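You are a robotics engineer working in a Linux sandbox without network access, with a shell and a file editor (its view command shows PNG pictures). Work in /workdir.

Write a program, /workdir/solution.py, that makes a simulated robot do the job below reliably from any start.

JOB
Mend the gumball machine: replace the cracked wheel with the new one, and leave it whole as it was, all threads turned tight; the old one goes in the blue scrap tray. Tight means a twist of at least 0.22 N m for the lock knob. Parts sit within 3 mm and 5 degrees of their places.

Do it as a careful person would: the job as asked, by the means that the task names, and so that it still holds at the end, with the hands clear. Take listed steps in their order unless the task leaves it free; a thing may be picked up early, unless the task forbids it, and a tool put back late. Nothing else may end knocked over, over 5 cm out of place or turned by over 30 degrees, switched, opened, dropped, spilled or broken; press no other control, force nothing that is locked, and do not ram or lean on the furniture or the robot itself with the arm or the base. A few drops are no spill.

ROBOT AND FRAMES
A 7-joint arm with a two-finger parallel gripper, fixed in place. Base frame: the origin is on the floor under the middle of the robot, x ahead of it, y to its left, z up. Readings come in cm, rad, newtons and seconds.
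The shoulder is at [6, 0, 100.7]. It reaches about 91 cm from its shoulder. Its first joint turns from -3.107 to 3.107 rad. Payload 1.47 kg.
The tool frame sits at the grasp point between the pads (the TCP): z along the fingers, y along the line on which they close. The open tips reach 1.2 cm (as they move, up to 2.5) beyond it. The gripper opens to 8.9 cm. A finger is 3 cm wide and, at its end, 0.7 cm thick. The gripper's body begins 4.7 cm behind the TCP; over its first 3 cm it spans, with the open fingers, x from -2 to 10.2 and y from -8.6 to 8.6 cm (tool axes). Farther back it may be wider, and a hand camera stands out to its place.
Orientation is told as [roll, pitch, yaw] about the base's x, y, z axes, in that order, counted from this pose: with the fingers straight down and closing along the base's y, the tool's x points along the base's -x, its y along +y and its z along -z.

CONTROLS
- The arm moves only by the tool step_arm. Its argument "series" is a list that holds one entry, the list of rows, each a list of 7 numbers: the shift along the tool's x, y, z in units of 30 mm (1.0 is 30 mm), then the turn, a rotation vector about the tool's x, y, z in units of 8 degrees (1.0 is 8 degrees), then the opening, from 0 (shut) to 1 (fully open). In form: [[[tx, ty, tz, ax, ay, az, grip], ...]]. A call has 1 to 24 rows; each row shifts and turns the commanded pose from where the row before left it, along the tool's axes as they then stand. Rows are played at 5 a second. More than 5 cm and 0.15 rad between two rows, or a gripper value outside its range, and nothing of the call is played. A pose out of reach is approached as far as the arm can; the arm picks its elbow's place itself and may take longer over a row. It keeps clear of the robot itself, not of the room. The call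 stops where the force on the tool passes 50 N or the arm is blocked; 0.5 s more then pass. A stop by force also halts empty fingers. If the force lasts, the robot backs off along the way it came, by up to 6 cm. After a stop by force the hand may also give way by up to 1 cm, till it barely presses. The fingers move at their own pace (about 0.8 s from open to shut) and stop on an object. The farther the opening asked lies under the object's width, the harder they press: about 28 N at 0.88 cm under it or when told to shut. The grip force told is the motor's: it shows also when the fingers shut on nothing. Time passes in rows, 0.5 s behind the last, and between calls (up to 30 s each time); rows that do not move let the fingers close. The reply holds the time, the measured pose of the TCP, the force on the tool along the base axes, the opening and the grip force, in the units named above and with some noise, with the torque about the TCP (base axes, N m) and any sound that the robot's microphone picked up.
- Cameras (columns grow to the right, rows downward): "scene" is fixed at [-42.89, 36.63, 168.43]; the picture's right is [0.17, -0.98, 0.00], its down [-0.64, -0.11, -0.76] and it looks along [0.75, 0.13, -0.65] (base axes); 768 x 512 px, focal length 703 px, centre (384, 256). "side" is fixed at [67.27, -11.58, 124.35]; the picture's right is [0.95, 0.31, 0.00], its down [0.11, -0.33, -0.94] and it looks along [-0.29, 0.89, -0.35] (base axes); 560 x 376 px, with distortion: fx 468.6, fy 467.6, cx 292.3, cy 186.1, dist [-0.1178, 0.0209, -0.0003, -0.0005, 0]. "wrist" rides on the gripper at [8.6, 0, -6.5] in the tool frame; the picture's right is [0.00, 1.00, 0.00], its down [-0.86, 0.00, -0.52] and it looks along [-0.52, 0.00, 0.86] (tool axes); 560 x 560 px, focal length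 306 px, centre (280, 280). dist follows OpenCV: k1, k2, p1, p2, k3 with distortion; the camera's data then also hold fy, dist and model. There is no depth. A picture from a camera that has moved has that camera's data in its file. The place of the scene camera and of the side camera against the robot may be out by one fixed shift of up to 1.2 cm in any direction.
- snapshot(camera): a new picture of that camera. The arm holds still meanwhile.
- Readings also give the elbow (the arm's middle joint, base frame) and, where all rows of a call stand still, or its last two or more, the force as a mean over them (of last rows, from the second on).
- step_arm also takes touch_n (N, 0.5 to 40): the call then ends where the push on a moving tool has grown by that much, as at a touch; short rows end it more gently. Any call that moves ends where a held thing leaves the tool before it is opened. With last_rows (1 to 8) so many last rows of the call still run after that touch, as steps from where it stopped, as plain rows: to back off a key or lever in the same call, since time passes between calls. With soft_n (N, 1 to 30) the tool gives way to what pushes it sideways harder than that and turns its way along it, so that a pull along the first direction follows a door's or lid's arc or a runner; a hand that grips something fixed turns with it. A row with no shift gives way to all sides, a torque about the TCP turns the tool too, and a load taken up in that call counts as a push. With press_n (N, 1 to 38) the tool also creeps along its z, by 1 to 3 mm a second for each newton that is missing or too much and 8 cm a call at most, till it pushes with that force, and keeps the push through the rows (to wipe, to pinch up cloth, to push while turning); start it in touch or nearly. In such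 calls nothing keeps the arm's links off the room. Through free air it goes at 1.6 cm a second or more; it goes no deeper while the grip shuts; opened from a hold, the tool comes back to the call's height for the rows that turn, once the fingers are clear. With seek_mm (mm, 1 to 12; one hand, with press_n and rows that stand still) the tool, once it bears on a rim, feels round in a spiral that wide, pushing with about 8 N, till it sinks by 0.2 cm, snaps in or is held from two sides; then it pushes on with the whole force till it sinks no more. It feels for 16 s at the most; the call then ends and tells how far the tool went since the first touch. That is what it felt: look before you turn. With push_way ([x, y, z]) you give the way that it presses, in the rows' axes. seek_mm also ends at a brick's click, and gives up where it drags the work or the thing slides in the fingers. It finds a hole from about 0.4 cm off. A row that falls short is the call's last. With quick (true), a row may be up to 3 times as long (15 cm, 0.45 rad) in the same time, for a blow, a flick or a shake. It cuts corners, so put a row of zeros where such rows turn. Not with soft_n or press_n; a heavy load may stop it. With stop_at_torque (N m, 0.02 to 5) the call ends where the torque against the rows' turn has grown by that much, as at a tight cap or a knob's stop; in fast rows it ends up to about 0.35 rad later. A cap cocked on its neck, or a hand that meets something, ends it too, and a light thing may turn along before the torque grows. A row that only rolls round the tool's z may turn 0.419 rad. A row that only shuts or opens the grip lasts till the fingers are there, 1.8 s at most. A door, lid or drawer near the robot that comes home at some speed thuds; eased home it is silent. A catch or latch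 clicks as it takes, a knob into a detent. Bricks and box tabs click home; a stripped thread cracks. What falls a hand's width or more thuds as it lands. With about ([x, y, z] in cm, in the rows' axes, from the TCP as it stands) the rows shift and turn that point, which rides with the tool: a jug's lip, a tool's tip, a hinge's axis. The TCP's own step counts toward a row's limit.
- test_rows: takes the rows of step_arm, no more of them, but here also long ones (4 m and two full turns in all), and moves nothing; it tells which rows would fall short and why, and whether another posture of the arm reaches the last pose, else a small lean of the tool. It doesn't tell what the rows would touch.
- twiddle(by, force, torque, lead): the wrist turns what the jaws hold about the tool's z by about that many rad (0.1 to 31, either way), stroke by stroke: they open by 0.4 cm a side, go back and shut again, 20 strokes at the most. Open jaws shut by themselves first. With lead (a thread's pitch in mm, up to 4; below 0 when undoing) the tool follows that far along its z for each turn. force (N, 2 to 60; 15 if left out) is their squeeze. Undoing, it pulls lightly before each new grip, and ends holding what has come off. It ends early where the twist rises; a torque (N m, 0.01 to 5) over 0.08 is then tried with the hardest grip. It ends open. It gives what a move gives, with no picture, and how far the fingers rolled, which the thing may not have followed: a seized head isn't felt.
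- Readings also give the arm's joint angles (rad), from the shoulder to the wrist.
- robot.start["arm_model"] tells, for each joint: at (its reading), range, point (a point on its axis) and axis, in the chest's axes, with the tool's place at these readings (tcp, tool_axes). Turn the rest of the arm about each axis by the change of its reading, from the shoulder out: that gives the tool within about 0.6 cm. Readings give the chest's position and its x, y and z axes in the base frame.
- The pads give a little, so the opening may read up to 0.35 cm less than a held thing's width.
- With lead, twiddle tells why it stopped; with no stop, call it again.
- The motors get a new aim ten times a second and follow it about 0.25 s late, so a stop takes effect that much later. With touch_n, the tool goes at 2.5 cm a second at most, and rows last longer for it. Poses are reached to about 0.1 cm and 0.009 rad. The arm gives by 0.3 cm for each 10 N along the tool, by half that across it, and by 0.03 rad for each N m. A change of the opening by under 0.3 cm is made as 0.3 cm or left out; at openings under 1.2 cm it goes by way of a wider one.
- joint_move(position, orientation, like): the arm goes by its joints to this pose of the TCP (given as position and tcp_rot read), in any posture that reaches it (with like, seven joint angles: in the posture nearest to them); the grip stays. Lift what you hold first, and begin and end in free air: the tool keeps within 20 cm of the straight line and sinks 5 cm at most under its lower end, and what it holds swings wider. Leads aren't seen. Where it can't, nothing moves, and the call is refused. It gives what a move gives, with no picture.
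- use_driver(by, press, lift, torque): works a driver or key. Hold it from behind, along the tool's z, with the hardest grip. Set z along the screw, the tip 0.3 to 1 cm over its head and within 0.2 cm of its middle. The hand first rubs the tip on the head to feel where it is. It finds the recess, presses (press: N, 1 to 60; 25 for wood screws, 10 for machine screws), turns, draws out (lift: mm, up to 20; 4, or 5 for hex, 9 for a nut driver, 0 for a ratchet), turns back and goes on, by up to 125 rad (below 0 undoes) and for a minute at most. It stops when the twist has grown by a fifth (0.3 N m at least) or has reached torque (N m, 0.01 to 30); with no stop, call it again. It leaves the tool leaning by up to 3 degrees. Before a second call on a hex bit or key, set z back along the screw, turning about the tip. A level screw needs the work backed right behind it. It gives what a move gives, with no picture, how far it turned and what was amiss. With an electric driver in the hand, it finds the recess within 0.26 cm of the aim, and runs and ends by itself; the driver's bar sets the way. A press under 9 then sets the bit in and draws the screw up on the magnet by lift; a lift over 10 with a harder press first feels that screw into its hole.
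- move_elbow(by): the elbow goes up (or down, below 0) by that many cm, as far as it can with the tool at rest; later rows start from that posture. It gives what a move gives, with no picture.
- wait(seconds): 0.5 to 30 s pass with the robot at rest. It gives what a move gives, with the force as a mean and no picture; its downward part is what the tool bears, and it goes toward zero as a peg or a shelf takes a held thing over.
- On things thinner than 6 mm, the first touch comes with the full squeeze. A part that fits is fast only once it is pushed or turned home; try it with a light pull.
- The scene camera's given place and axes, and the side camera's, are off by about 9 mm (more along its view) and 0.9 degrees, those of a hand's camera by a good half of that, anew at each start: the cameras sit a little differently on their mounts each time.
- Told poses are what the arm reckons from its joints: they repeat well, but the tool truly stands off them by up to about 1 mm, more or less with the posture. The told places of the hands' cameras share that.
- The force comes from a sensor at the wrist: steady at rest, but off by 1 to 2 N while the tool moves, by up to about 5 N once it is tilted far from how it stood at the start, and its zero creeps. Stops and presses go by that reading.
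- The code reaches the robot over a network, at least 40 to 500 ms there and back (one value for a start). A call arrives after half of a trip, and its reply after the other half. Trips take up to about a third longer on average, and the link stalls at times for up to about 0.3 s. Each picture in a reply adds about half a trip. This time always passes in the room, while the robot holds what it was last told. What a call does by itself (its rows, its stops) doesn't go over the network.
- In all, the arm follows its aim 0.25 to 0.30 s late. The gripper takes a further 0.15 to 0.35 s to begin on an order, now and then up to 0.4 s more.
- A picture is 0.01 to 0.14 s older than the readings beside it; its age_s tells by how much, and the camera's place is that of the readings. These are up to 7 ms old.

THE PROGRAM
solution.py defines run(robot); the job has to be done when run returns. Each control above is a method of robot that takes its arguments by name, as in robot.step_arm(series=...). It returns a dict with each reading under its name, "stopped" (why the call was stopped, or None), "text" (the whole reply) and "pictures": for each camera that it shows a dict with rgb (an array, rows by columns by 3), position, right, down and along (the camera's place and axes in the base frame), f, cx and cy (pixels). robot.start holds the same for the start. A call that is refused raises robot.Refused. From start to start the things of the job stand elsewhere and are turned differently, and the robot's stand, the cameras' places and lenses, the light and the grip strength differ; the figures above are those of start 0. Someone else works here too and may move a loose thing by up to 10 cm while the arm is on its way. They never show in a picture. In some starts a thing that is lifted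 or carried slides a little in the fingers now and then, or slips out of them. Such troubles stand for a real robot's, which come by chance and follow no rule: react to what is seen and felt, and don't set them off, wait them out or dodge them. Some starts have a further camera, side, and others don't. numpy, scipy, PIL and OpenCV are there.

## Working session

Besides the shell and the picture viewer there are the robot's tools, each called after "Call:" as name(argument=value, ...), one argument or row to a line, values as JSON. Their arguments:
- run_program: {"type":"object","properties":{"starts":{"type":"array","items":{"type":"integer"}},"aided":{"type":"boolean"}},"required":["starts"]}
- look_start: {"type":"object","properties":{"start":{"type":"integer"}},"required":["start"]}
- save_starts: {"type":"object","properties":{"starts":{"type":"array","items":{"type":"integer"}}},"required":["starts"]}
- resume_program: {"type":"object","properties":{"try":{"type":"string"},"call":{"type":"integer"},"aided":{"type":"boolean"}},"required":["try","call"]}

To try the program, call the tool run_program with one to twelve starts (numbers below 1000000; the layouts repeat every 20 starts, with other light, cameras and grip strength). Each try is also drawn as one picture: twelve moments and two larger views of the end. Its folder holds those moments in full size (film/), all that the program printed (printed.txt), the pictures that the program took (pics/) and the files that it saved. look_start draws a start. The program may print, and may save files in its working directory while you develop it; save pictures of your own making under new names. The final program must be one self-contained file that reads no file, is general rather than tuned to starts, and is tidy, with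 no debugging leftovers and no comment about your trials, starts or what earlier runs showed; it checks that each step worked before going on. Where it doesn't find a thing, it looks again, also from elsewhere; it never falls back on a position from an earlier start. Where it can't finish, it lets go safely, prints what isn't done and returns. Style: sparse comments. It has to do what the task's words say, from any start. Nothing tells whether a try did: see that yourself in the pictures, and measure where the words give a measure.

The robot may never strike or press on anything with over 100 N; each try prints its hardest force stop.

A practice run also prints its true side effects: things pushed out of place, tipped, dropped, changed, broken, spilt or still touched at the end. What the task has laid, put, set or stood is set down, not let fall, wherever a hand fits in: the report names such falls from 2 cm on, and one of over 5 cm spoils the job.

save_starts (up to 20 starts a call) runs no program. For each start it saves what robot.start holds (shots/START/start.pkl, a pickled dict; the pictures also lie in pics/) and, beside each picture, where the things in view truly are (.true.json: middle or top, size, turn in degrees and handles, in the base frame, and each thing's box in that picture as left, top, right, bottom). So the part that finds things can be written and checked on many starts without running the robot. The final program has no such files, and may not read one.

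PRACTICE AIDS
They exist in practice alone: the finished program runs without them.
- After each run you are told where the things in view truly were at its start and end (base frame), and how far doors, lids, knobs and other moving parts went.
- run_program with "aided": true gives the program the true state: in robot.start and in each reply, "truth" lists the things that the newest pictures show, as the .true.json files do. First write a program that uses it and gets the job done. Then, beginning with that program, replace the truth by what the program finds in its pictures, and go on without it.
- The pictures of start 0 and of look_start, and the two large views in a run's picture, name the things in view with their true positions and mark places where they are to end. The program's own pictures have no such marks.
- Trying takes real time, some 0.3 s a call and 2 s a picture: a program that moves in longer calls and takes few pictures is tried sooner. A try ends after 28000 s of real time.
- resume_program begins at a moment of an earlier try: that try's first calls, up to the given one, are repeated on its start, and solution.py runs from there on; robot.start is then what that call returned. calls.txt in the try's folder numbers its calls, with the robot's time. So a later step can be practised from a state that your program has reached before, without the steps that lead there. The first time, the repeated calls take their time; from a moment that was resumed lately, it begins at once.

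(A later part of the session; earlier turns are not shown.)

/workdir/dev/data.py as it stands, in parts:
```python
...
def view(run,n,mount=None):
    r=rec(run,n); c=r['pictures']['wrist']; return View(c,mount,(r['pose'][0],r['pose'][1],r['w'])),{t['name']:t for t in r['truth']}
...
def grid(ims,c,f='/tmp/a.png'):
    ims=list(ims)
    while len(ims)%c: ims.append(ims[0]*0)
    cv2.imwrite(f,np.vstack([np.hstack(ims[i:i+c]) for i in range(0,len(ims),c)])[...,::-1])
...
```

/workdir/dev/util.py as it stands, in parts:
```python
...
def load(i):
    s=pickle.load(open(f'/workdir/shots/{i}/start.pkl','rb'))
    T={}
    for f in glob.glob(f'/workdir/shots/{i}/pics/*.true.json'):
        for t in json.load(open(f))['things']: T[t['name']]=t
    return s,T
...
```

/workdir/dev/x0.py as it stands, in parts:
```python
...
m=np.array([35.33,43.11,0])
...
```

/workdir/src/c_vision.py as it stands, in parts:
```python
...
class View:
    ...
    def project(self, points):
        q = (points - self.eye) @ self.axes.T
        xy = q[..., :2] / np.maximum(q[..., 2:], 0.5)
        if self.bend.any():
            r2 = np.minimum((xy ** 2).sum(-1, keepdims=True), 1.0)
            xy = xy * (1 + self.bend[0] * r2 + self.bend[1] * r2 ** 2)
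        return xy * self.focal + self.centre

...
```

View /tmp/a.png

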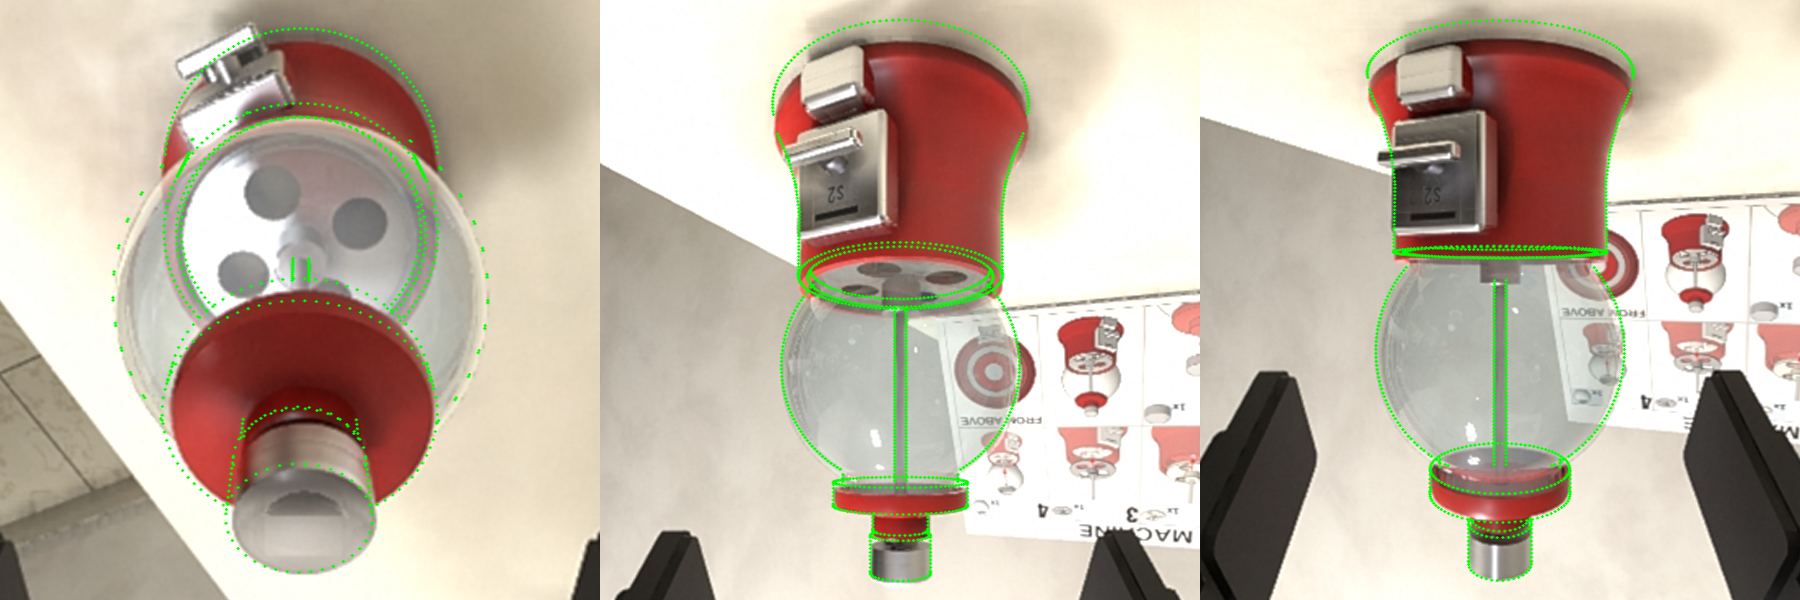

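```bash
cd /workdir; ls; ls dev src runs; cat src/a_head.py src/b_parts.py src/c_vision.py
```

```text
dev
pics
runs
shots
solution.py
src
start0
dev:
cal0.py
data.py
e1.py
e10.py
e11.py
e12.py
e13.py
e14.py
e2.py
e3.py
e4.py
e5.py
e6.py
e7.py
e8.py
e9.py
hand.py
mont.py
ms.py
util.py
vis.py
x0.py

runs:
002_start6
003_start6
004_start6
005_start6
006_start6
007_start6
008_start6
009_start6
010_start6
011_start6
012_start6
013_start6
014_start6
015_start6
016_start6
017_start6
018_start6

src:
a_head.py
b_parts.py
c_vision.py
"""Mend the gumball machine: strip it down to the wheel, swap that, and build it up again.

Lengths are in cm. A part's own frame has its origin in the middle of its underside.
"""
from dataclasses import dataclass, field

import cv2
import numpy as np
from scipy.spatial.transform import Rotation

UP = np.array([0.0, 0.0, 1.0])
FINGERS_DOWN = np.diag([-1.0, 1.0, -1.0])


class Trouble(Exception):
    """A step did not work."""


def unit(v):
    return v / (np.linalg.norm(v, axis=-1, keepdims=True) + 1e-12)


def turn(vector):
    return Rotation.from_rotvec(vector).as_matrix()


def wrap(angle, period=2 * np.pi):
    return (angle + period / 2) % period - period / 2


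def radial(angles):
    return np.stack([np.cos(angles), np.sin(angles), np.zeros_like(angles)], -1)


def fingertip(width):
    """How far the fingertips reach beyond the TCP at this opening."""
    return np.interp(width, [0, 2, 3.5, 5.1, 7, 8.9], [2.55, 2.55, 2.46, 2.27, 1.85, 1.21])


# ---------------------------------------------------------------- the parts

@dataclass
class Shape:
    """A round body: rims (r, z), flanks (r, z, r, z), solid tubes (outer r, inner r, z, z) and holes."""
    rings: list
    flanks: list
    solids: list
    holes: tuple = None

    def plus(self, other, height):
        return Shape(self.rings + [(r, z + height) for r, z in other.rings],
                     self.flanks + [(a, b + height, c, d + height) for a, b, c, d in other.flanks],
                     self.solids + [(a, b, c + height, d + height) for a, b, c, d in other.solids],
                     other.holes and (*other.holes[:3], other.holes[3] + height))


def flanks(*profile):
    return [(*a, *b) for a, b in zip(profile, profile[1:])]


def disc_with_hub(radius, thick, hub, top, holes):
    return Shape([(radius, 0), (radius, thick), (hub, top), (0.3, top)],
                 [(radius, 0, radius, thick), (hub, thick, hub, top)],
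                 [(radius, 0, 0, thick), (hub, 0, thick - 0.1, top)], holes and (*holes, thick))


BODY = Shape([(5.7, 0), (4.5, 7.4), (4.1, 7.4)],
             flanks((5.7, 0.3), (5.1, 1.7), (4.7, 3.1), (4.5, 4.5), (4.5, 7.4)) + [(0.25, 8.5, 0.25, 19.3)],
             [(5.7, 0, 0, 0.3), (5.1, 0, 0, 1.7), (4.7, 0, 0, 3.1), (4.5, 0, 0, 4.6), (4.5, 4.1, 4.5, 7.4)])
WHEEL = disc_with_hub(3.5, 0.6, 1.0, 2.0, (3, 2.25, 0.75))
BAFFLE = disc_with_hub(4.0, 0.3, 0.85, 1.7, (4, 2.3, 0.8))
LID = disc_with_hub(2.9, 1.0, 1.2, 2.1, None)
KNOB = Shape([(1.3, 0.2), (1.3, 1.8)], [(1.3, 0.2, 1.3, 1.8)], [(1.3, 0, 0.2, 1.8)])
GLOBE = Shape([(2.5, 9.8), (4.0, 0)],
              flanks(*[(5.15 * np.cos(a), 4.3 + 5.15 * np.sin(a)) for a in np.linspace(-0.7, 1.05, 30)])
              + [(2.5, 8.9, 2.5, 9.8)], [])


# ---------------------------------------------------------------- pictures

class View:
    """One picture with its camera; mount is the correction to the told place of the camera."""

    def __init__(self, picture, mount=None, tool=None):
        self.rgb = np.asarray(picture["rgb"])
        self.told = np.array(picture["position"], float)
        self.told_axes = np.array([picture[k] for k in ("right", "down", "along")], float)
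        self.focal = np.array([picture["f"], picture.get("fy", picture["f"])])
        self.centre = np.array([picture["cx"], picture["cy"]]) - 0.5
        self.bend = np.array(picture.get("dist", [0, 0]))[:2]
        self.tool = tool
        self.aim(np.zeros(6) if mount is None else mount)
        self.smooth = cv2.GaussianBlur(self.rgb.astype(np.float32), (0, 0), 0.8)
        self.slopes = None

    def aim(self, mount):
        self.eye = self.told + mount[:3] @ self.told_axes
        self.axes = turn(mount[3:]) @ self.told_axes

    def project(self, points):
        q = (points - self.eye) @ self.axes.T
        xy = q[..., :2] / np.maximum(q[..., 2:], 0.5)
        if self.bend.any():
            r2 = np.minimum((xy ** 2).sum(-1, keepdims=True), 1.0)
            xy = xy * (1 + self.bend[0] * r2 + self.bend[1] * r2 ** 2)
        return xy * self.focal + self.centre

    def on_plane(self, pixels, z):
        rays = np.c_[(pixels - self.centre) / self.focal, np.ones(len(pixels))] @ self.axes
        return self.eye + rays * ((z - self.eye[2]) / np.minimum(rays[:, 2], -1e-3))[:, None]

    def sees(self, points):
        """Whether points are in the picture and not behind the fingers."""
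        uv = self.project(points)
        rows, columns = self.rgb.shape[:2]
        ok = (uv > 3).all(-1) & (uv[..., 0] < columns - 4) & (uv[..., 1] < rows - 4)
        if self.tool is None:
            return ok
        place, axes, width = self.tool
        eye, q = (self.eye - place) @ axes, (points - place) @ axes
        tip, half = fingertip(width), width / 2
        way = q - eye
        way[np.abs(way) < 1e-9] = 1e-9
        boxes = [((-2.5, -6, -9), (2.5, 6, -4.4))]
        for side in (-1, 1):
            for inner, outer, back, front in ((-0.15, 0.9, -2, 0.12), (-0.15, 1.3, -4, -0.8),
                                              (-1.0, 5.0, -9, -3.3)):
                ys = sorted((side * (half + inner), side * (half + outer)))
                boxes.append(((-1.65, ys[0], tip + back), (1.65, ys[1], tip + front)))
        for low, high in boxes:
            a, b = (low - eye) / way, (high - eye) / way
            enter, leave = np.minimum(a, b).max(-1), np.maximum(a, b).min(-1)
            ok &= ~((enter < leave) & (enter < 1) & (leave > 0))
        return ok

    def sample(self, image, uv):
        flat = uv.reshape(-1, 2).astype(np.float32)
        rows = np.pad(flat, ((0, -len(flat) % 1024), (0, 0))).reshape(-1, 1024, 2)
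        out = cv2.remap(image, rows, None, cv2.INTER_LINEAR, borderMode=cv2.BORDER_REPLICATE)
        return out.reshape((-1,) + image.shape[2:])[:len(flat)].reshape(uv.shape[:-1] + image.shape[2:])

    def edge_field(self):
        """Edge direction (as cos and sin of twice its angle), weighted by how clear the edge is."""
        if self.slopes is None:
            gx = cv2.Sobel(self.smooth, cv2.CV_32F, 1, 0) / 8
            gy = cv2.Sobel(self.smooth, cv2.CV_32F, 0, 1) / 8
            xx, yy, xy = (gx * gx).mean(-1), (gy * gy).mean(-1), (gx * gy).mean(-1)
            self.grain = max(0.5, float(np.sqrt(np.percentile((xx + yy)[xx + yy > 1e-3], 35))))
            total = xx + yy + (2.5 * self.grain) ** 2
            self.slopes = np.dstack([(xx - yy) / total, 2 * xy / total])
        return self.slopes


def outline(shape, eye, yaw=None, pitch=0.22):
    """Points and tangents of the edges of a shape that are visible from an eye in its frame."""
    points, tangents = [], []
    rings = [(0, 0, r, z) for r, z in shape.rings]
    if shape.holes and yaw is not None:
        count, away, r, z = shape.holes
        rings += [(*(away * radial(np.array(yaw + 2 * np.pi * k / count)))[:2], r, z) for k in range(count)]
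    for x, y, r, z in rings:
        angles = np.linspace(0, 2 * np.pi, max(14, int(2 * np.pi * r / pitch)), endpoint=False)
        points.append(r * radial(angles) + (x, y, z))
        tangents.append(radial(angles + np.pi / 2))
    distance, bearing = np.hypot(*eye[:2]) + 1e-6, np.arctan2(eye[1], eye[0])
    for r0, z0, r1, z1 in shape.flanks:
        steps = max(1, int(np.hypot(r1 - r0, z1 - z0) / pitch * 1.5))
        t = (np.arange(steps) + 0.5) / steps
        r, z = r0 + (r1 - r0) * t, z0 + (z1 - z0) * t
        slope = (r1 - r0) / (z1 - z0)
        cosine = (r + slope * (eye[2] - z)) / distance
        there = np.abs(cosine) < 1
        for side in (-1, 1):
            out = radial(bearing + side * np.arccos(cosine[there]))
            points.append(out * r[there, None] + z[there, None] * UP)
            tangents.append(np.cross(out - slope * UP, eye - points[-1]))
    points, tangents = np.concatenate(points), unit(np.concatenate(tangents))
    way = eye - points
    way[np.abs(way[:, 2]) < 1e-6, 2] = 1e-6
    nearest = -(points[:, :2] * way[:, :2]).sum(1) / ((way[:, :2] ** 2).sum(1) + 1e-9)
    seen = np.ones(len(points), bool)
    for outer, inner, z0, z1 in shape.solids:
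        a, b = (z0 + 0.02 - points[:, 2]) / way[:, 2], (z1 - 0.02 - points[:, 2]) / way[:, 2]
        a, b = np.maximum(np.minimum(a, b), 0), np.minimum(np.maximum(a, b), 1)
        radii = [np.hypot(*(points[:, :2] + t[:, None] * way[:, :2]).T) for t in (np.clip(nearest, a, b), a, b)]
        seen &= ~((a < b) & (radii[0] < outer - 0.04) & (np.maximum(radii[1], radii[2]) > inner))
    return points[seen], tangents[seen]


@dataclass
class Pose:
    """Where a part is: its origin, its lean (a rotation vector) and the bearing of one of its holes."""
    place: np.ndarray
    lean: np.ndarray = field(default_factory=lambda: np.zeros(3))
    yaw: float = None
    score: float = 0.0

    def moved(self, step):
        yaw = None if self.yaw is None else self.yaw + step[5]
        return Pose(self.place + step[:3], self.lean + (step[3], step[4], 0), yaw)

    def carry(self, points, spin=0.0):
        return points @ (turn(self.lean) @ turn(spin * UP)).T + self.place


def edges_in(view, shape, pose):
    """The visible edge points of a posed shape, with their pixels and their normals in the picture."""
    points, tangents = outline(shape, (view.eye - pose.place) @ turn(pose.lean), pose.yaw)
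    world = pose.carry(points)
    seen = view.sees(world)
    points, tangents, world = points[seen], tangents[seen], world[seen]
    uv = view.project(world)
    along = unit(view.project(pose.carry(points + 0.01 * tangents)) - uv)
    return points, uv, along[:, ::-1] * (1, -1)


def agreement(view, uv, normals):
    field_ = view.sample(view.edge_field(), uv)
    nx, ny = normals[..., 0], normals[..., 1]
    return field_[..., 0] * (nx * nx - ny * ny) + field_[..., 1] * 2 * nx * ny


def nearest_edges(view, uv, normals, reach):
    """Offset along each normal to the likeliest edge, and how far that can be trusted."""
    view.edge_field()
    steps = np.arange(-reach - 1, reach + 1.01, 0.5)
    line = view.sample(view.smooth, uv[:, None] + steps[None, :, None] * normals[:, None])
    slope = np.sqrt(((line[:, 2:] - line[:, :-2]) ** 2).mean(-1))
    left, mid, right = slope[:, :-2], slope[:, 1:-1], slope[:, 2:]
    steps = steps[2:-2]
    clear = mid ** 2 / (mid ** 2 + (3 * view.grain) ** 2) * (mid / (mid.max(1, keepdims=True) + 1e-6)) ** 0.3
    merit = np.where((mid >= left) & (mid > right), clear * np.exp(-0.5 * (steps / (0.7 * reach)) ** 2), 0)
    rows, best = np.arange(len(uv)), merit.argmax(1)
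    left, mid, right = left[rows, best], mid[rows, best], right[rows, best]
    offset = steps[best] + 0.25 * np.clip((left - right) / np.minimum(left - 2 * mid + right, -1e-6), -1, 1)
    trust = np.clip(agreement(view, uv + offset[:, None] * normals, normals), 0, 1)
    return offset, trust * (merit[rows, best] > 0)


FLAT = (5.0, 5.0, 0, 0, 0, 1.0)
FREE = (1.0, 1.0, 1.0, 0.2, 0.2, 1.0)
MOUNT_SPREAD = np.array([0.4, 0.4, 0.4, 0.008, 0.008, 0.008])


def fit(views, shape, pose, spread=FLAT, reaches=(4, 3, 2, 2, 1.5, 1.5), mount=None):
    """Pull a pose, and the camera's mount if one is given, onto the edges in some pictures."""
    spread = np.r_[spread, MOUNT_SPREAD if mount is not None else np.zeros(6)]
    if pose.yaw is None:
        spread[5] = 0
    free = np.flatnonzero(spread)
    total = np.r_[np.zeros(6), np.zeros(6) if mount is None else mount]
    for reach in reaches:
        normal, right = np.diag(spread[free] ** -2.0), -total[free] * spread[free] ** -2.0
        for view in views:
            points, uv, normals = edges_in(view, shape, pose)
            if len(points) < 8:
                continue
            offset, trust = nearest_edges(view, uv, normals, reach)
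            slopes = []
            for k in free:
                step = np.eye(12)[k] * 1e-4
                if k >= 6:
                    view.aim(total[6:] + step[6:])
                slopes.append(((view.project(pose.moved(step).carry(points, step[5])) - uv) * normals).sum(1) / 1e-4)
            if mount is not None:
                view.aim(total[6:])
            slopes = np.array(slopes).T
            weight = 0.5 * trust / (1 + (offset / (0.4 * reach)) ** 2) ** 2
            normal += slopes.T @ (weight[:, None] * slopes)
            right += slopes.T @ (weight * offset)
        step = np.zeros(12)
        step[free] = np.linalg.solve(normal, right)
        pose, total = pose.moved(step), total + step
        if mount is not None:
            mount[:] = total[6:]
            for view in views:
                view.aim(mount)
    pose.score = rate(views, shape, pose)
    return pose


def rate(views, shape, pose):
    """The share of a posed shape's visible edges that the pictures bear out."""
    good = count = 0
    for view in views:
        _, uv, normals = edges_in(view, shape, pose)
        if len(uv) >= 8:
            offset, trust = nearest_edges(view, uv, normals, 2)
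            good, count = good + (trust * np.exp(-0.5 * offset ** 2)).sum(), count + len(uv)
    return float(good / (count + 10))
```

```bash
cd /workdir; cat dev/data.py dev/cal0.py dev/x0.py dev/util.py dev/vis.py dev/ms.py
```

```text
import sys,glob,pickle,importlib,numpy as np,cv2
exec(''.join(open(f).read() for f in sorted(glob.glob('/workdir/src/[a-f]_*.py'))),globals())
def rec(run,n):
    r=pickle.load(open(f'/workdir/runs/{run}/s{n:03d}.pkl','rb')); return r
def view(run,n,mount=None):
    r=rec(run,n); c=r['pictures']['wrist']; return View(c,mount,(r['pose'][0],r['pose'][1],r['w'])),{t['name']:t for t in r['truth']}
def overlay(v,shape,pose,size=450,pad=12,color=(0,255,0)):
    _,uv,n=edges_in(v,shape,pose)
    if len(uv)==0: return cv2.resize(v.rgb,(size,size))
    lo,hi=uv.min(0)-pad,uv.max(0)+pad; c=(lo+hi)/2; k=size/(hi-lo).max()
    M=np.array([[k,0,size/2-k*c[0]],[0,k,size/2-k*c[1]]]); im=cv2.warpAffine(v.rgb,M,(size,size),flags=cv2.INTER_CUBIC)
    for p in uv@M[:,:2].T+M[:,2]: cv2.circle(im,(int(p[0]*8),int(p[1]*8)),7,color,-1,cv2.LINE_AA,3)
    return im
def grid(ims,c,f='/tmp/a.png'):
    ims=list(ims)
    while len(ims)%c: ims.append(ims[0]*0)
    cv2.imwrite(f,np.vstack([np.hstack(ims[i:i+c]) for i in range(0,len(ims),c)])[...,::-1])
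def label(im,t): cv2.putText(im,str(t),(3,16),0,.5,(0,0,0),3); cv2.putText(im,str(t),(3,16),0,.5,(255,255,0),1); return im
import sys; sys.path.insert(0,'/workdir/dev')
from data import *
M=BODY.plus(LID,16.3).plus(KNOB,18.4)
mount=np.zeros(6)
V=[view('003_start6',n)[0] for n in range(7)]
p=fit(V,M,Pose(np.array([35.35,43.13,74.])),(1,1,.5,0,0,0),(10,8,6,5,4,4,3,3,2,2,2,1.5,1.5),mount)
print(p,mount.round(4))
grid([overlay(V[i],M.plus(GLOBE,7),p,600) for i in (2,4,5)],3)
import numpy as np, cv2, pickle
from scipy.spatial.transform import Rotation as Rot
R0=np.diag([-1.,1,-1])
def rot_of(r): return Rot.from_euler('xyz',r['tcp_rot']).as_matrix()@R0
def ori(yaw,tilt=0): return Rot.from_euler('z',yaw,degrees=True).as_matrix()@Rot.from_euler('y',-tilt,degrees=True).as_matrix()@R0
class Arm:
    def __init__(s,robot):
        s.r=robot; s.last=robot.start; s.cp=s.p; s.cR=s.R; s.grip=min(1,robot.start['width']/8.9); s.n=0
    @property
    def p(s): return np.array(s.last['position'])
    @property
    def R(s): return rot_of(s.last)
    def log(s,tag):
        l=s.last
        print(tag,'t',l['time'],l['position'],l['tcp_rot'],'F',l['contact_force'],'M',l['moment'],'w',l['width'],l['gripper_force'],(l['stopped'] or '')[:110], l.get('sound',''))
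    def go(s,p,R=None,grip=None,step=4.,turn=.14,tag='go',**kw):
        if s.last['stopped'] or np.linalg.norm(s.cp-s.p)>.25 or Rot.from_matrix(s.cR.T@s.R).magnitude()>.02: s.cp,s.cR=s.p,s.R
        p0,Ra=s.cp,s.cR
        if R is None: R=Ra
        if grip is not None: s.grip=grip
        rv=Rot.from_matrix(Ra.T@R).as_rotvec()
        n=int(max(1,np.ceil(np.linalg.norm(p-p0)/step),np.ceil(np.linalg.norm(rv)/turn)))
        rows=[]
        for i in range(n):
            Ri=Ra@Rot.from_rotvec(rv*i/n).as_matrix()
            rows.append([*(Ri.T@(p-p0)/n/3),*(np.degrees(rv)/n/8),s.grip])
        for i in range(0,n,24):
            s.last=s.r.step_arm(series=[[[float(x) for x in r] for r in rows[i:i+24]]],**kw)
            if s.last['stopped']: break
        s.cp,s.cR=np.array(p,float),R
        if tag!='q' and (tag!='go' or s.last['stopped'] or np.linalg.norm(s.p-p)>.25): s.log(tag+' err %s'%np.round(s.p-p,2))
        return s.last
    def jaw(s,w,n=1):
        s.grip=w
        s.last=s.r.step_arm(series=[[[0,0,0,0,0,0,w]]*n]); print('jaw',s.last['width'],s.last['contact_force'])
    def snap(s,cam='wrist'):
        r=s.r.snapshot(camera=cam); r["pose"]=(s.p,s.R); r["w"]=s.last["width"]
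        pickle.dump(r,open('s%03d.pkl'%s.n,'wb')); s.n+=1
        return r['pictures'][cam]
def truth(r):
    return {t['name']:t for t in r['truth']}

U=np.array([1,1,0])/2**.5; V=np.array([-1,1,0])/2**.5; Z=np.array([0,0,1.])
def tr(a,*n,cam='wrist'):
    a.snap(cam)
    r=pickle.load(open('s%03d.pkl'%(a.n-1),'rb')); print('  s%d'%(a.n-1),[(k,t['centre'],t['yaw'],t['tilt']) for k,t in truth(r).items() if any(x in k for x in n)])
m=np.array([35.33,43.11,0])
def at(z,u=0,v=0): return m+u*U+v*V+z*Z
def tilted(z,xy,yaw=10,t=38,tip=2.55,x=1.15):
    R=ori(yaw,t); p=np.array([xy[0],xy[1],0])-R@np.array([x,0,tip]); p[2]=z-(R@np.array([1.5,0,tip]))[2]; return p,R
def short(a,tag): print(tag,a.last['position'],a.last['contact_force'],a.last['width'],(a.last['stopped'] or '')[:30])
def down(a,d,step=.05,n=1.5,tag='down'):
    a.go(a.cp-d*Z,step=step,touch_n=n,tag='q'); short(a,tag)
    if a.last['stopped']: a.cp=a.p
    return a.last['stopped']
def thread(a,p,R):
    a.go(p+.25*Z,R)
    if down(a,.9,tag='enter'):
        a.last=a.r.step_arm(series=[[[0,0,0,0,0,0,a.grip]]*4],press_n=3,push_way=[float(x) for x in R.T@-Z],seek_mm=4); a.cp=a.p; short(a,'seek')
import pickle,json,glob,numpy as np,cv2
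def load(i):
    s=pickle.load(open(f'/workdir/shots/{i}/start.pkl','rb'))
    T={}
    for f in glob.glob(f'/workdir/shots/{i}/pics/*.true.json'):
        for t in json.load(open(f))['things']: T[t['name']]=t
    return s,T
def cen(t): return np.array(t.get('centre',t.get('top')),float)
import numpy as np,cv2,pickle
def proj(c,P):
    P=np.asarray(P,float)-c['position']; z=P@np.array(c['along'])
    return np.stack([P@np.array(c['right'])/z*c['f']+c['cx'],P@np.array(c['down'])/z*c['f']+c['cy']],-1)
def ray(c,uv):
    uv=np.asarray(uv,float)
    return np.array(c['along'])+((uv[...,0:1]-c['cx'])*np.array(c['right'])+(uv[...,1:2]-c['cy'])*np.array(c['down']))/c['f']
def pic(run,n):
    r=pickle.load(open(f'/workdir/runs/{run}/s{n:03d}.pkl','rb')); c=list(r['pictures'].values())[0]; c['pose']=r['pose']; c['w']=r.get('w'); return c
def profile(c,m,z0,z1,half,k=50):
    d=np.array(m[:2])-c['position'][:2]; d/=np.linalg.norm(d); t=np.array([d[1],-d[0]])
    Z,S=np.meshgrid(np.arange(z1,z0,-1/k),np.arange(-half,half,1/k),indexing='ij')
    uv=proj(c,np.dstack([m[0]+S*t[0],m[1]+S*t[1],Z])).astype('f')
    im=cv2.remap(c['rgb'],uv[...,0],uv[...,1],cv2.INTER_CUBIC)
    for z in range(int(z0)+1,int(z1)+1):
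        y=int((z1-z)*k); cv2.line(im,(0,y),(14,y),(0,0,255),1); cv2.putText(im,str(z),(16,y+4),0,.4,(0,0,255))
        for s in range(-int(half),int(half)+1): cv2.circle(im,(int((s+half)*k),y),1,(0,200,0),-1)
    return im
def save(*ims,f='/tmp/a.png'):
    h=max(i.shape[0] for i in ims)
    cv2.imwrite(f,np.hstack([np.pad(i,((0,h-i.shape[0]),(0,0),(0,0))) for i in ims])[...,::-1])
import sys; sys.path.insert(0,'/workdir/dev')
from vis import *
run=sys.argv[1]; c=int(sys.argv[2]); sz=int(sys.argv[3]); ims=[]
for n in sys.argv[4:]:
    im=pic(run,int(n))['rgb']; k=sz/max(im.shape[:2]); im=cv2.resize(im,None,fx=k,fy=k,interpolation=cv2.INTER_CUBIC if k>1 else cv2.INTER_AREA)
    o=np.zeros((sz,sz,3),np.uint8); o[:im.shape[0],:im.shape[1]]=im[:sz,:sz]; cv2.putText(o,n,(3,18),0,.7,(0,255,255),2); ims.append(o)
while len(ims)%c: ims.append(ims[0]*0)
save(np.vstack([np.hstack(ims[i:i+c]) for i in range(0,len(ims),c)]))
```

View /workdir/start0/pics/000_scene.png

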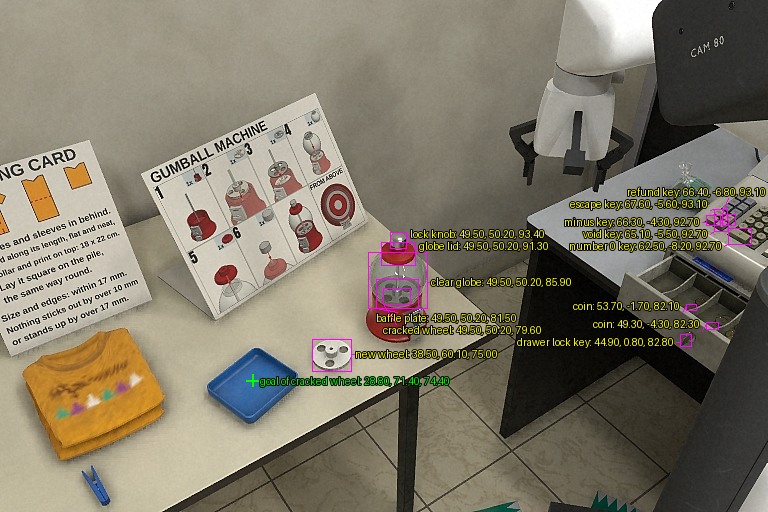

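```bash
cd /workdir; python3 dev/ms.py 003_start6 4 420 0 1 2 3 4 5 6 12; cat shots/6/pics/000_scene.true.json | head -c 3500; python3 -c "
import pickle
s=pickle.load(open('shots/6/start.pkl','rb')); print(s.keys()); print(s['arm_model'])"
```

```text
{"time_s": 0.0, "things": [{"name": "new wheel", "centre": [25.4, 56.8, 75.0], "size": [7.0, 7.0, 2.0], "yaw": -77.0, "tilt": 0, "foot_top_z": [74.0, 76.0], "box": [367, 323, 409, 358]}, {"name": "baffle plate", "centre": [35.3, 43.1, 81.5], "size": [8.0, 8.0, 1.7], "yaw": -45.0, "tilt": 0, "foot_top_z": [80.7, 82.4], "box": [398, 234, 442, 262]}, {"name": "clear globe", "centre": [35.3, 43.1, 85.9], "size": [10.6, 10.6, 9.8], "yaw": -45.0, "tilt": 0, "foot_top_z": [81.0, 90.8], "box": [390, 205, 451, 262]}, {"name": "globe lid", "centre": [35.3, 43.1, 91.3], "size": [6.0, 6.0, 2.1], "yaw": -45.0, "tilt": 0, "foot_top_z": [90.3, 92.4], "box": [404, 194, 440, 217]}, {"name": "lock knob", "centre": [35.3, 43.1, 93.4], "size": [2.7, 2.7, 2.0], "yaw": -45.0, "tilt": 0, "foot_top_z": [92.4, 94.4], "box": [414, 183, 431, 199]}, {"name": "cracked wheel", "centre": [35.3, 43.1, 79.6], "size": [7.0, 7.0, 2.0], "yaw": -45.0, "tilt": 0, "foot_top_z": [78.6, 80.6], "box": [404, 244, 437, 259]}, {"name": "blue scrap tray", "top": [8.7, 63.5, 74.4], "size": [11.0, 10.0], "yaw": -44.0}, {"name": "machine body", "centre": [35.0, 42.8, 83.7], "size": [11.6, 12.7, 19.4], "yaw": -45.0, "tilt": 0, "foot_top_z": [74.0, 93.4], "box": [388, 217, 458, 298]}]}dict_keys(['stopped', 'text', 'time', 'position', 'tcp_rot', 'contact_force', 'moment', 'width', 'gripper_force', 'joint angles', 'elbow', 'chest position', 'chest axes', 'pictures', 'arm_model'])
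{'at': [1.12399, -0.29601, 0.02827, 1.86785, 0.00785, 1.56957, -1.99125], 'range': [[-3.05433, 3.05433], [-2.02458, 2.05949], [-3.05433, 3.05433], [-0.05236, 3.15905], [-3.05433, 3.05433], [-1.65806, 3.10669], [-3.05433, 3.05433]], 'point': [[6.0, 0.0, 0.0], [6.0, 0.0, 0.0], [2.31, -7.71, 28.03], [4.34, -3.12, 29.56], [18.25, 28.19, 37.27], [18.25, 28.19, 37.27], [21.35, 35.13, 27.57]], 'axis': [[0.0, 0.0, 1.0], [-0.9018, 0.4322, 0.0], [-0.1261, -0.263, 0.9565], [-0.9131, 0.4076, -0.0082], [0.4076, 0.9132, -0.0012], [-0.9132, 0.4076, -0.0003], [0.0003, 0.0, -1.0]], 'slides': [False, False, False, False, False, False, False], 'tcp': [21.35, 35.13, 12.59], 'tool_axes': [[-1.0, -0.0006, -0.0003], [-0.0006, 1.0, 0.0], [0.0003, 0.0, -1.0]]}
```

View /tmp/a.png

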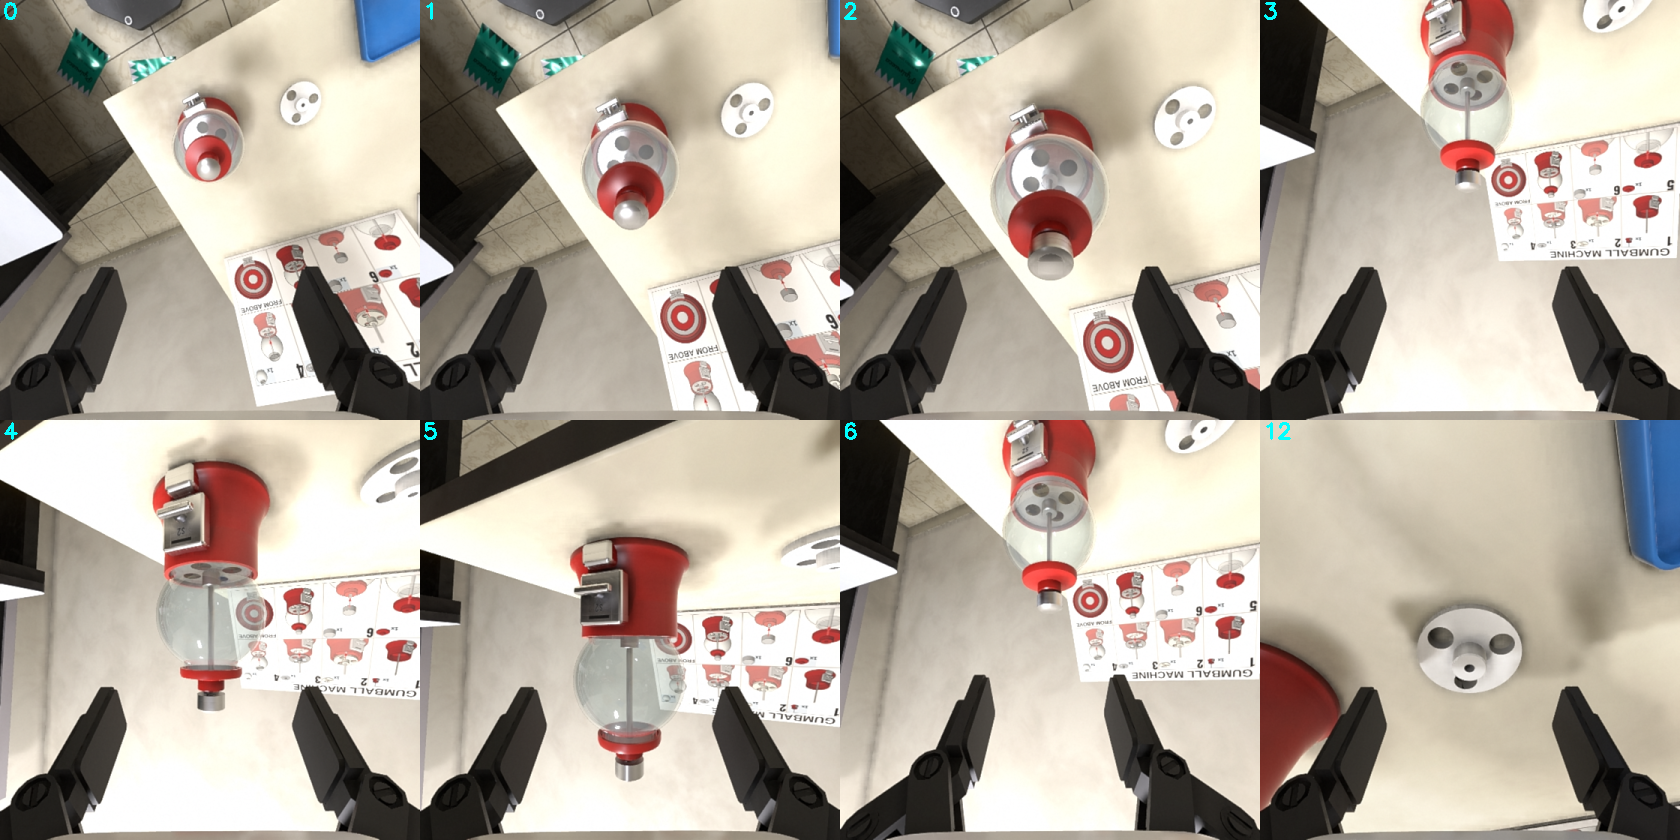

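```bash
cd /workdir; cat > dev/prof.py <<'E'
import sys; sys.path.insert(0,'/workdir/dev')
from data import *
def prof(v,m,z0,z1,half,k=60):
    d=np.array(m[:2])-v.eye[:2]; d/=np.linalg.norm(d); t=np.array([d[1],-d[0]])
    Z,S=np.meshgrid(np.arange(z1,z0,-1/k),np.arange(-half,half,1/k),indexing='ij')
    uv=v.project(np.dstack([m[0]+S*t[0],m[1]+S*t[1],Z])).astype('f')
    im=cv2.remap(v.rgb,uv[...,0],uv[...,1],cv2.INTER_CUBIC)
    for z in range(int(z0)+1,int(z1)+1):
        y=int((z1-z)*k); cv2.line(im,(0,y),(14,y),(0,0,255),1); cv2.putText(im,str(z),(16,y+4),0,.4,(0,0,255))
        for s in range(-int(half),int(half)+1): cv2.circle(im,(int((s+half)*k),y),1,(0,200,0),-1)
    return im
if __name__=='__main__':
    mount=np.array([0.009,-0.094,-0.222,-0.0036,0.0038,-0.0041])
    ims=[]
    for n in (4,5):
        v,_=view('003_start6',n,mount); print(v.eye); ims.append(prof(v,(35.4,43.03),71,96,8,48))
    grid(ims,2)
E
python3 dev/prof.py; for r in 003 006 007 009 010 011 012; do ls runs/${r}_start6/*.pkl | wc -l; done
```

```text
[14.7226576 35.6516554 88.5106589]
[14.7129521 35.6098464 82.5814457]
16
19
23
13
20
17
18
```

View /tmp/a.png

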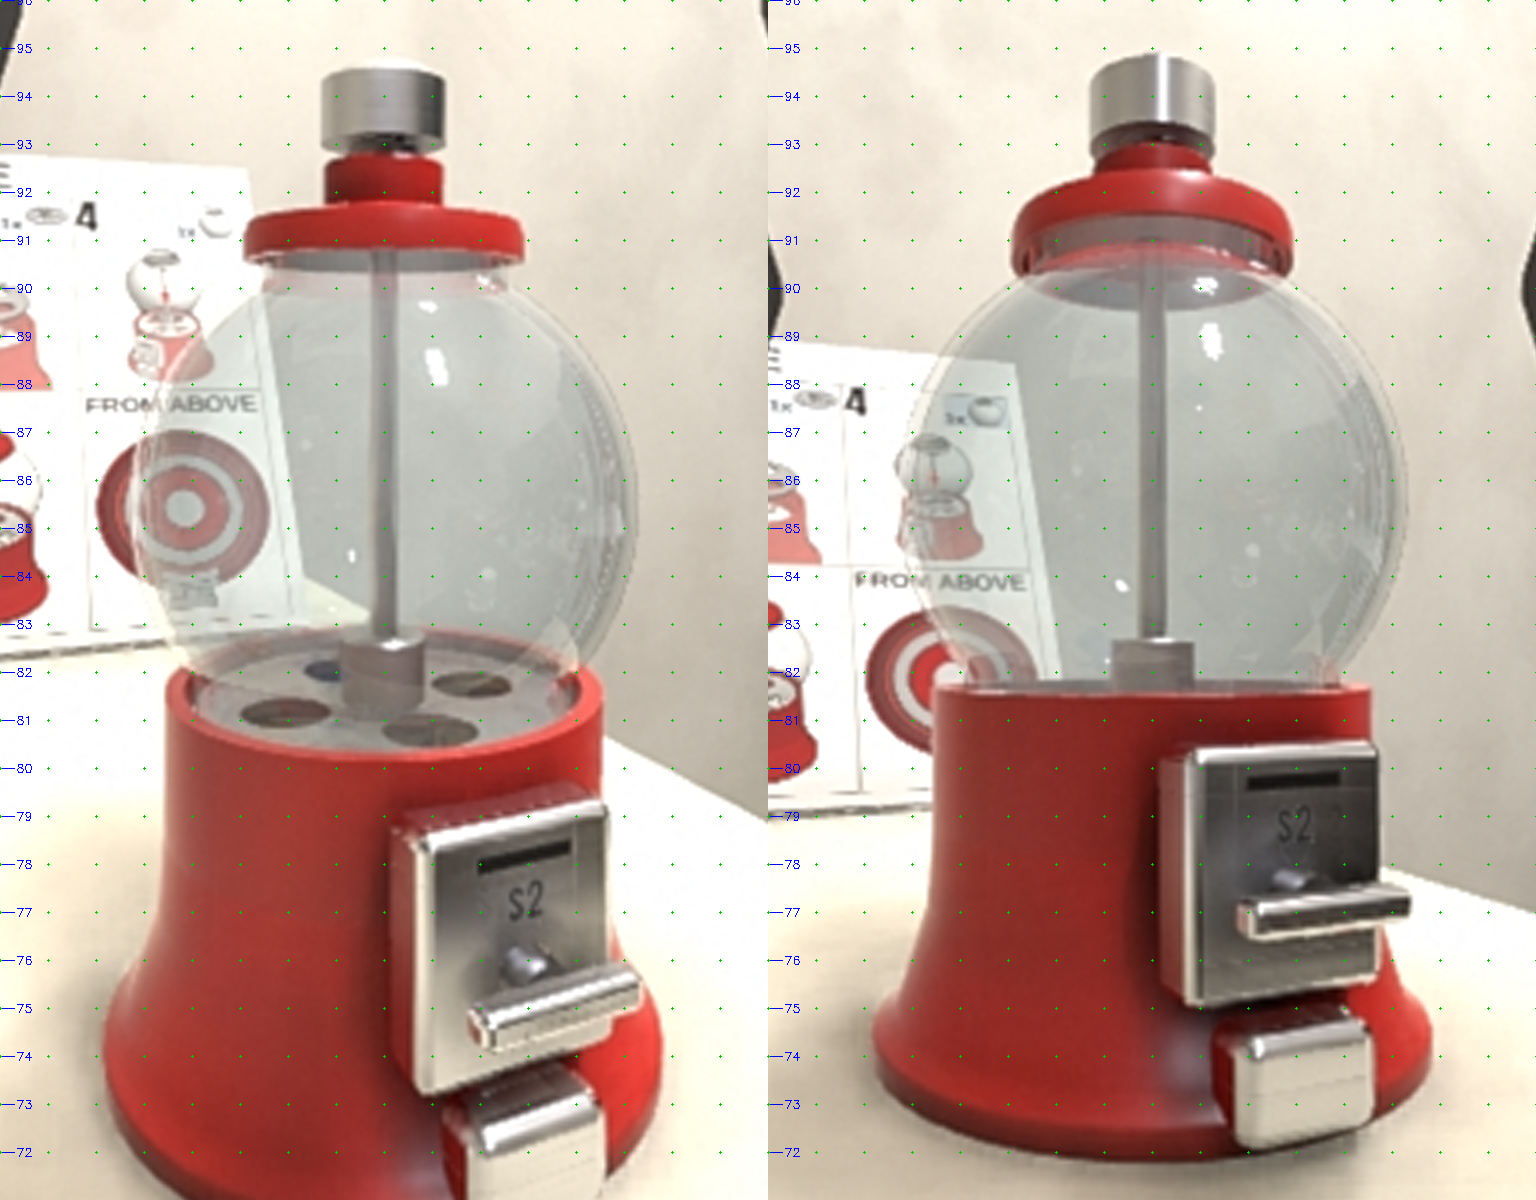

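```bash
cd /workdir; python3 dev/ms.py 011_start6 6 300 0 1 2 3 4 5 6 7 8 9 10 11 12 13 14 15 16; cp /tmp/a.png /tmp/b.png;  python3 dev/ms.py 012_start6 6 300 0 1 2 3 4 5 6 7 8 9 10 11 12 13 14 15 16 17
```

```text
(no output)
```

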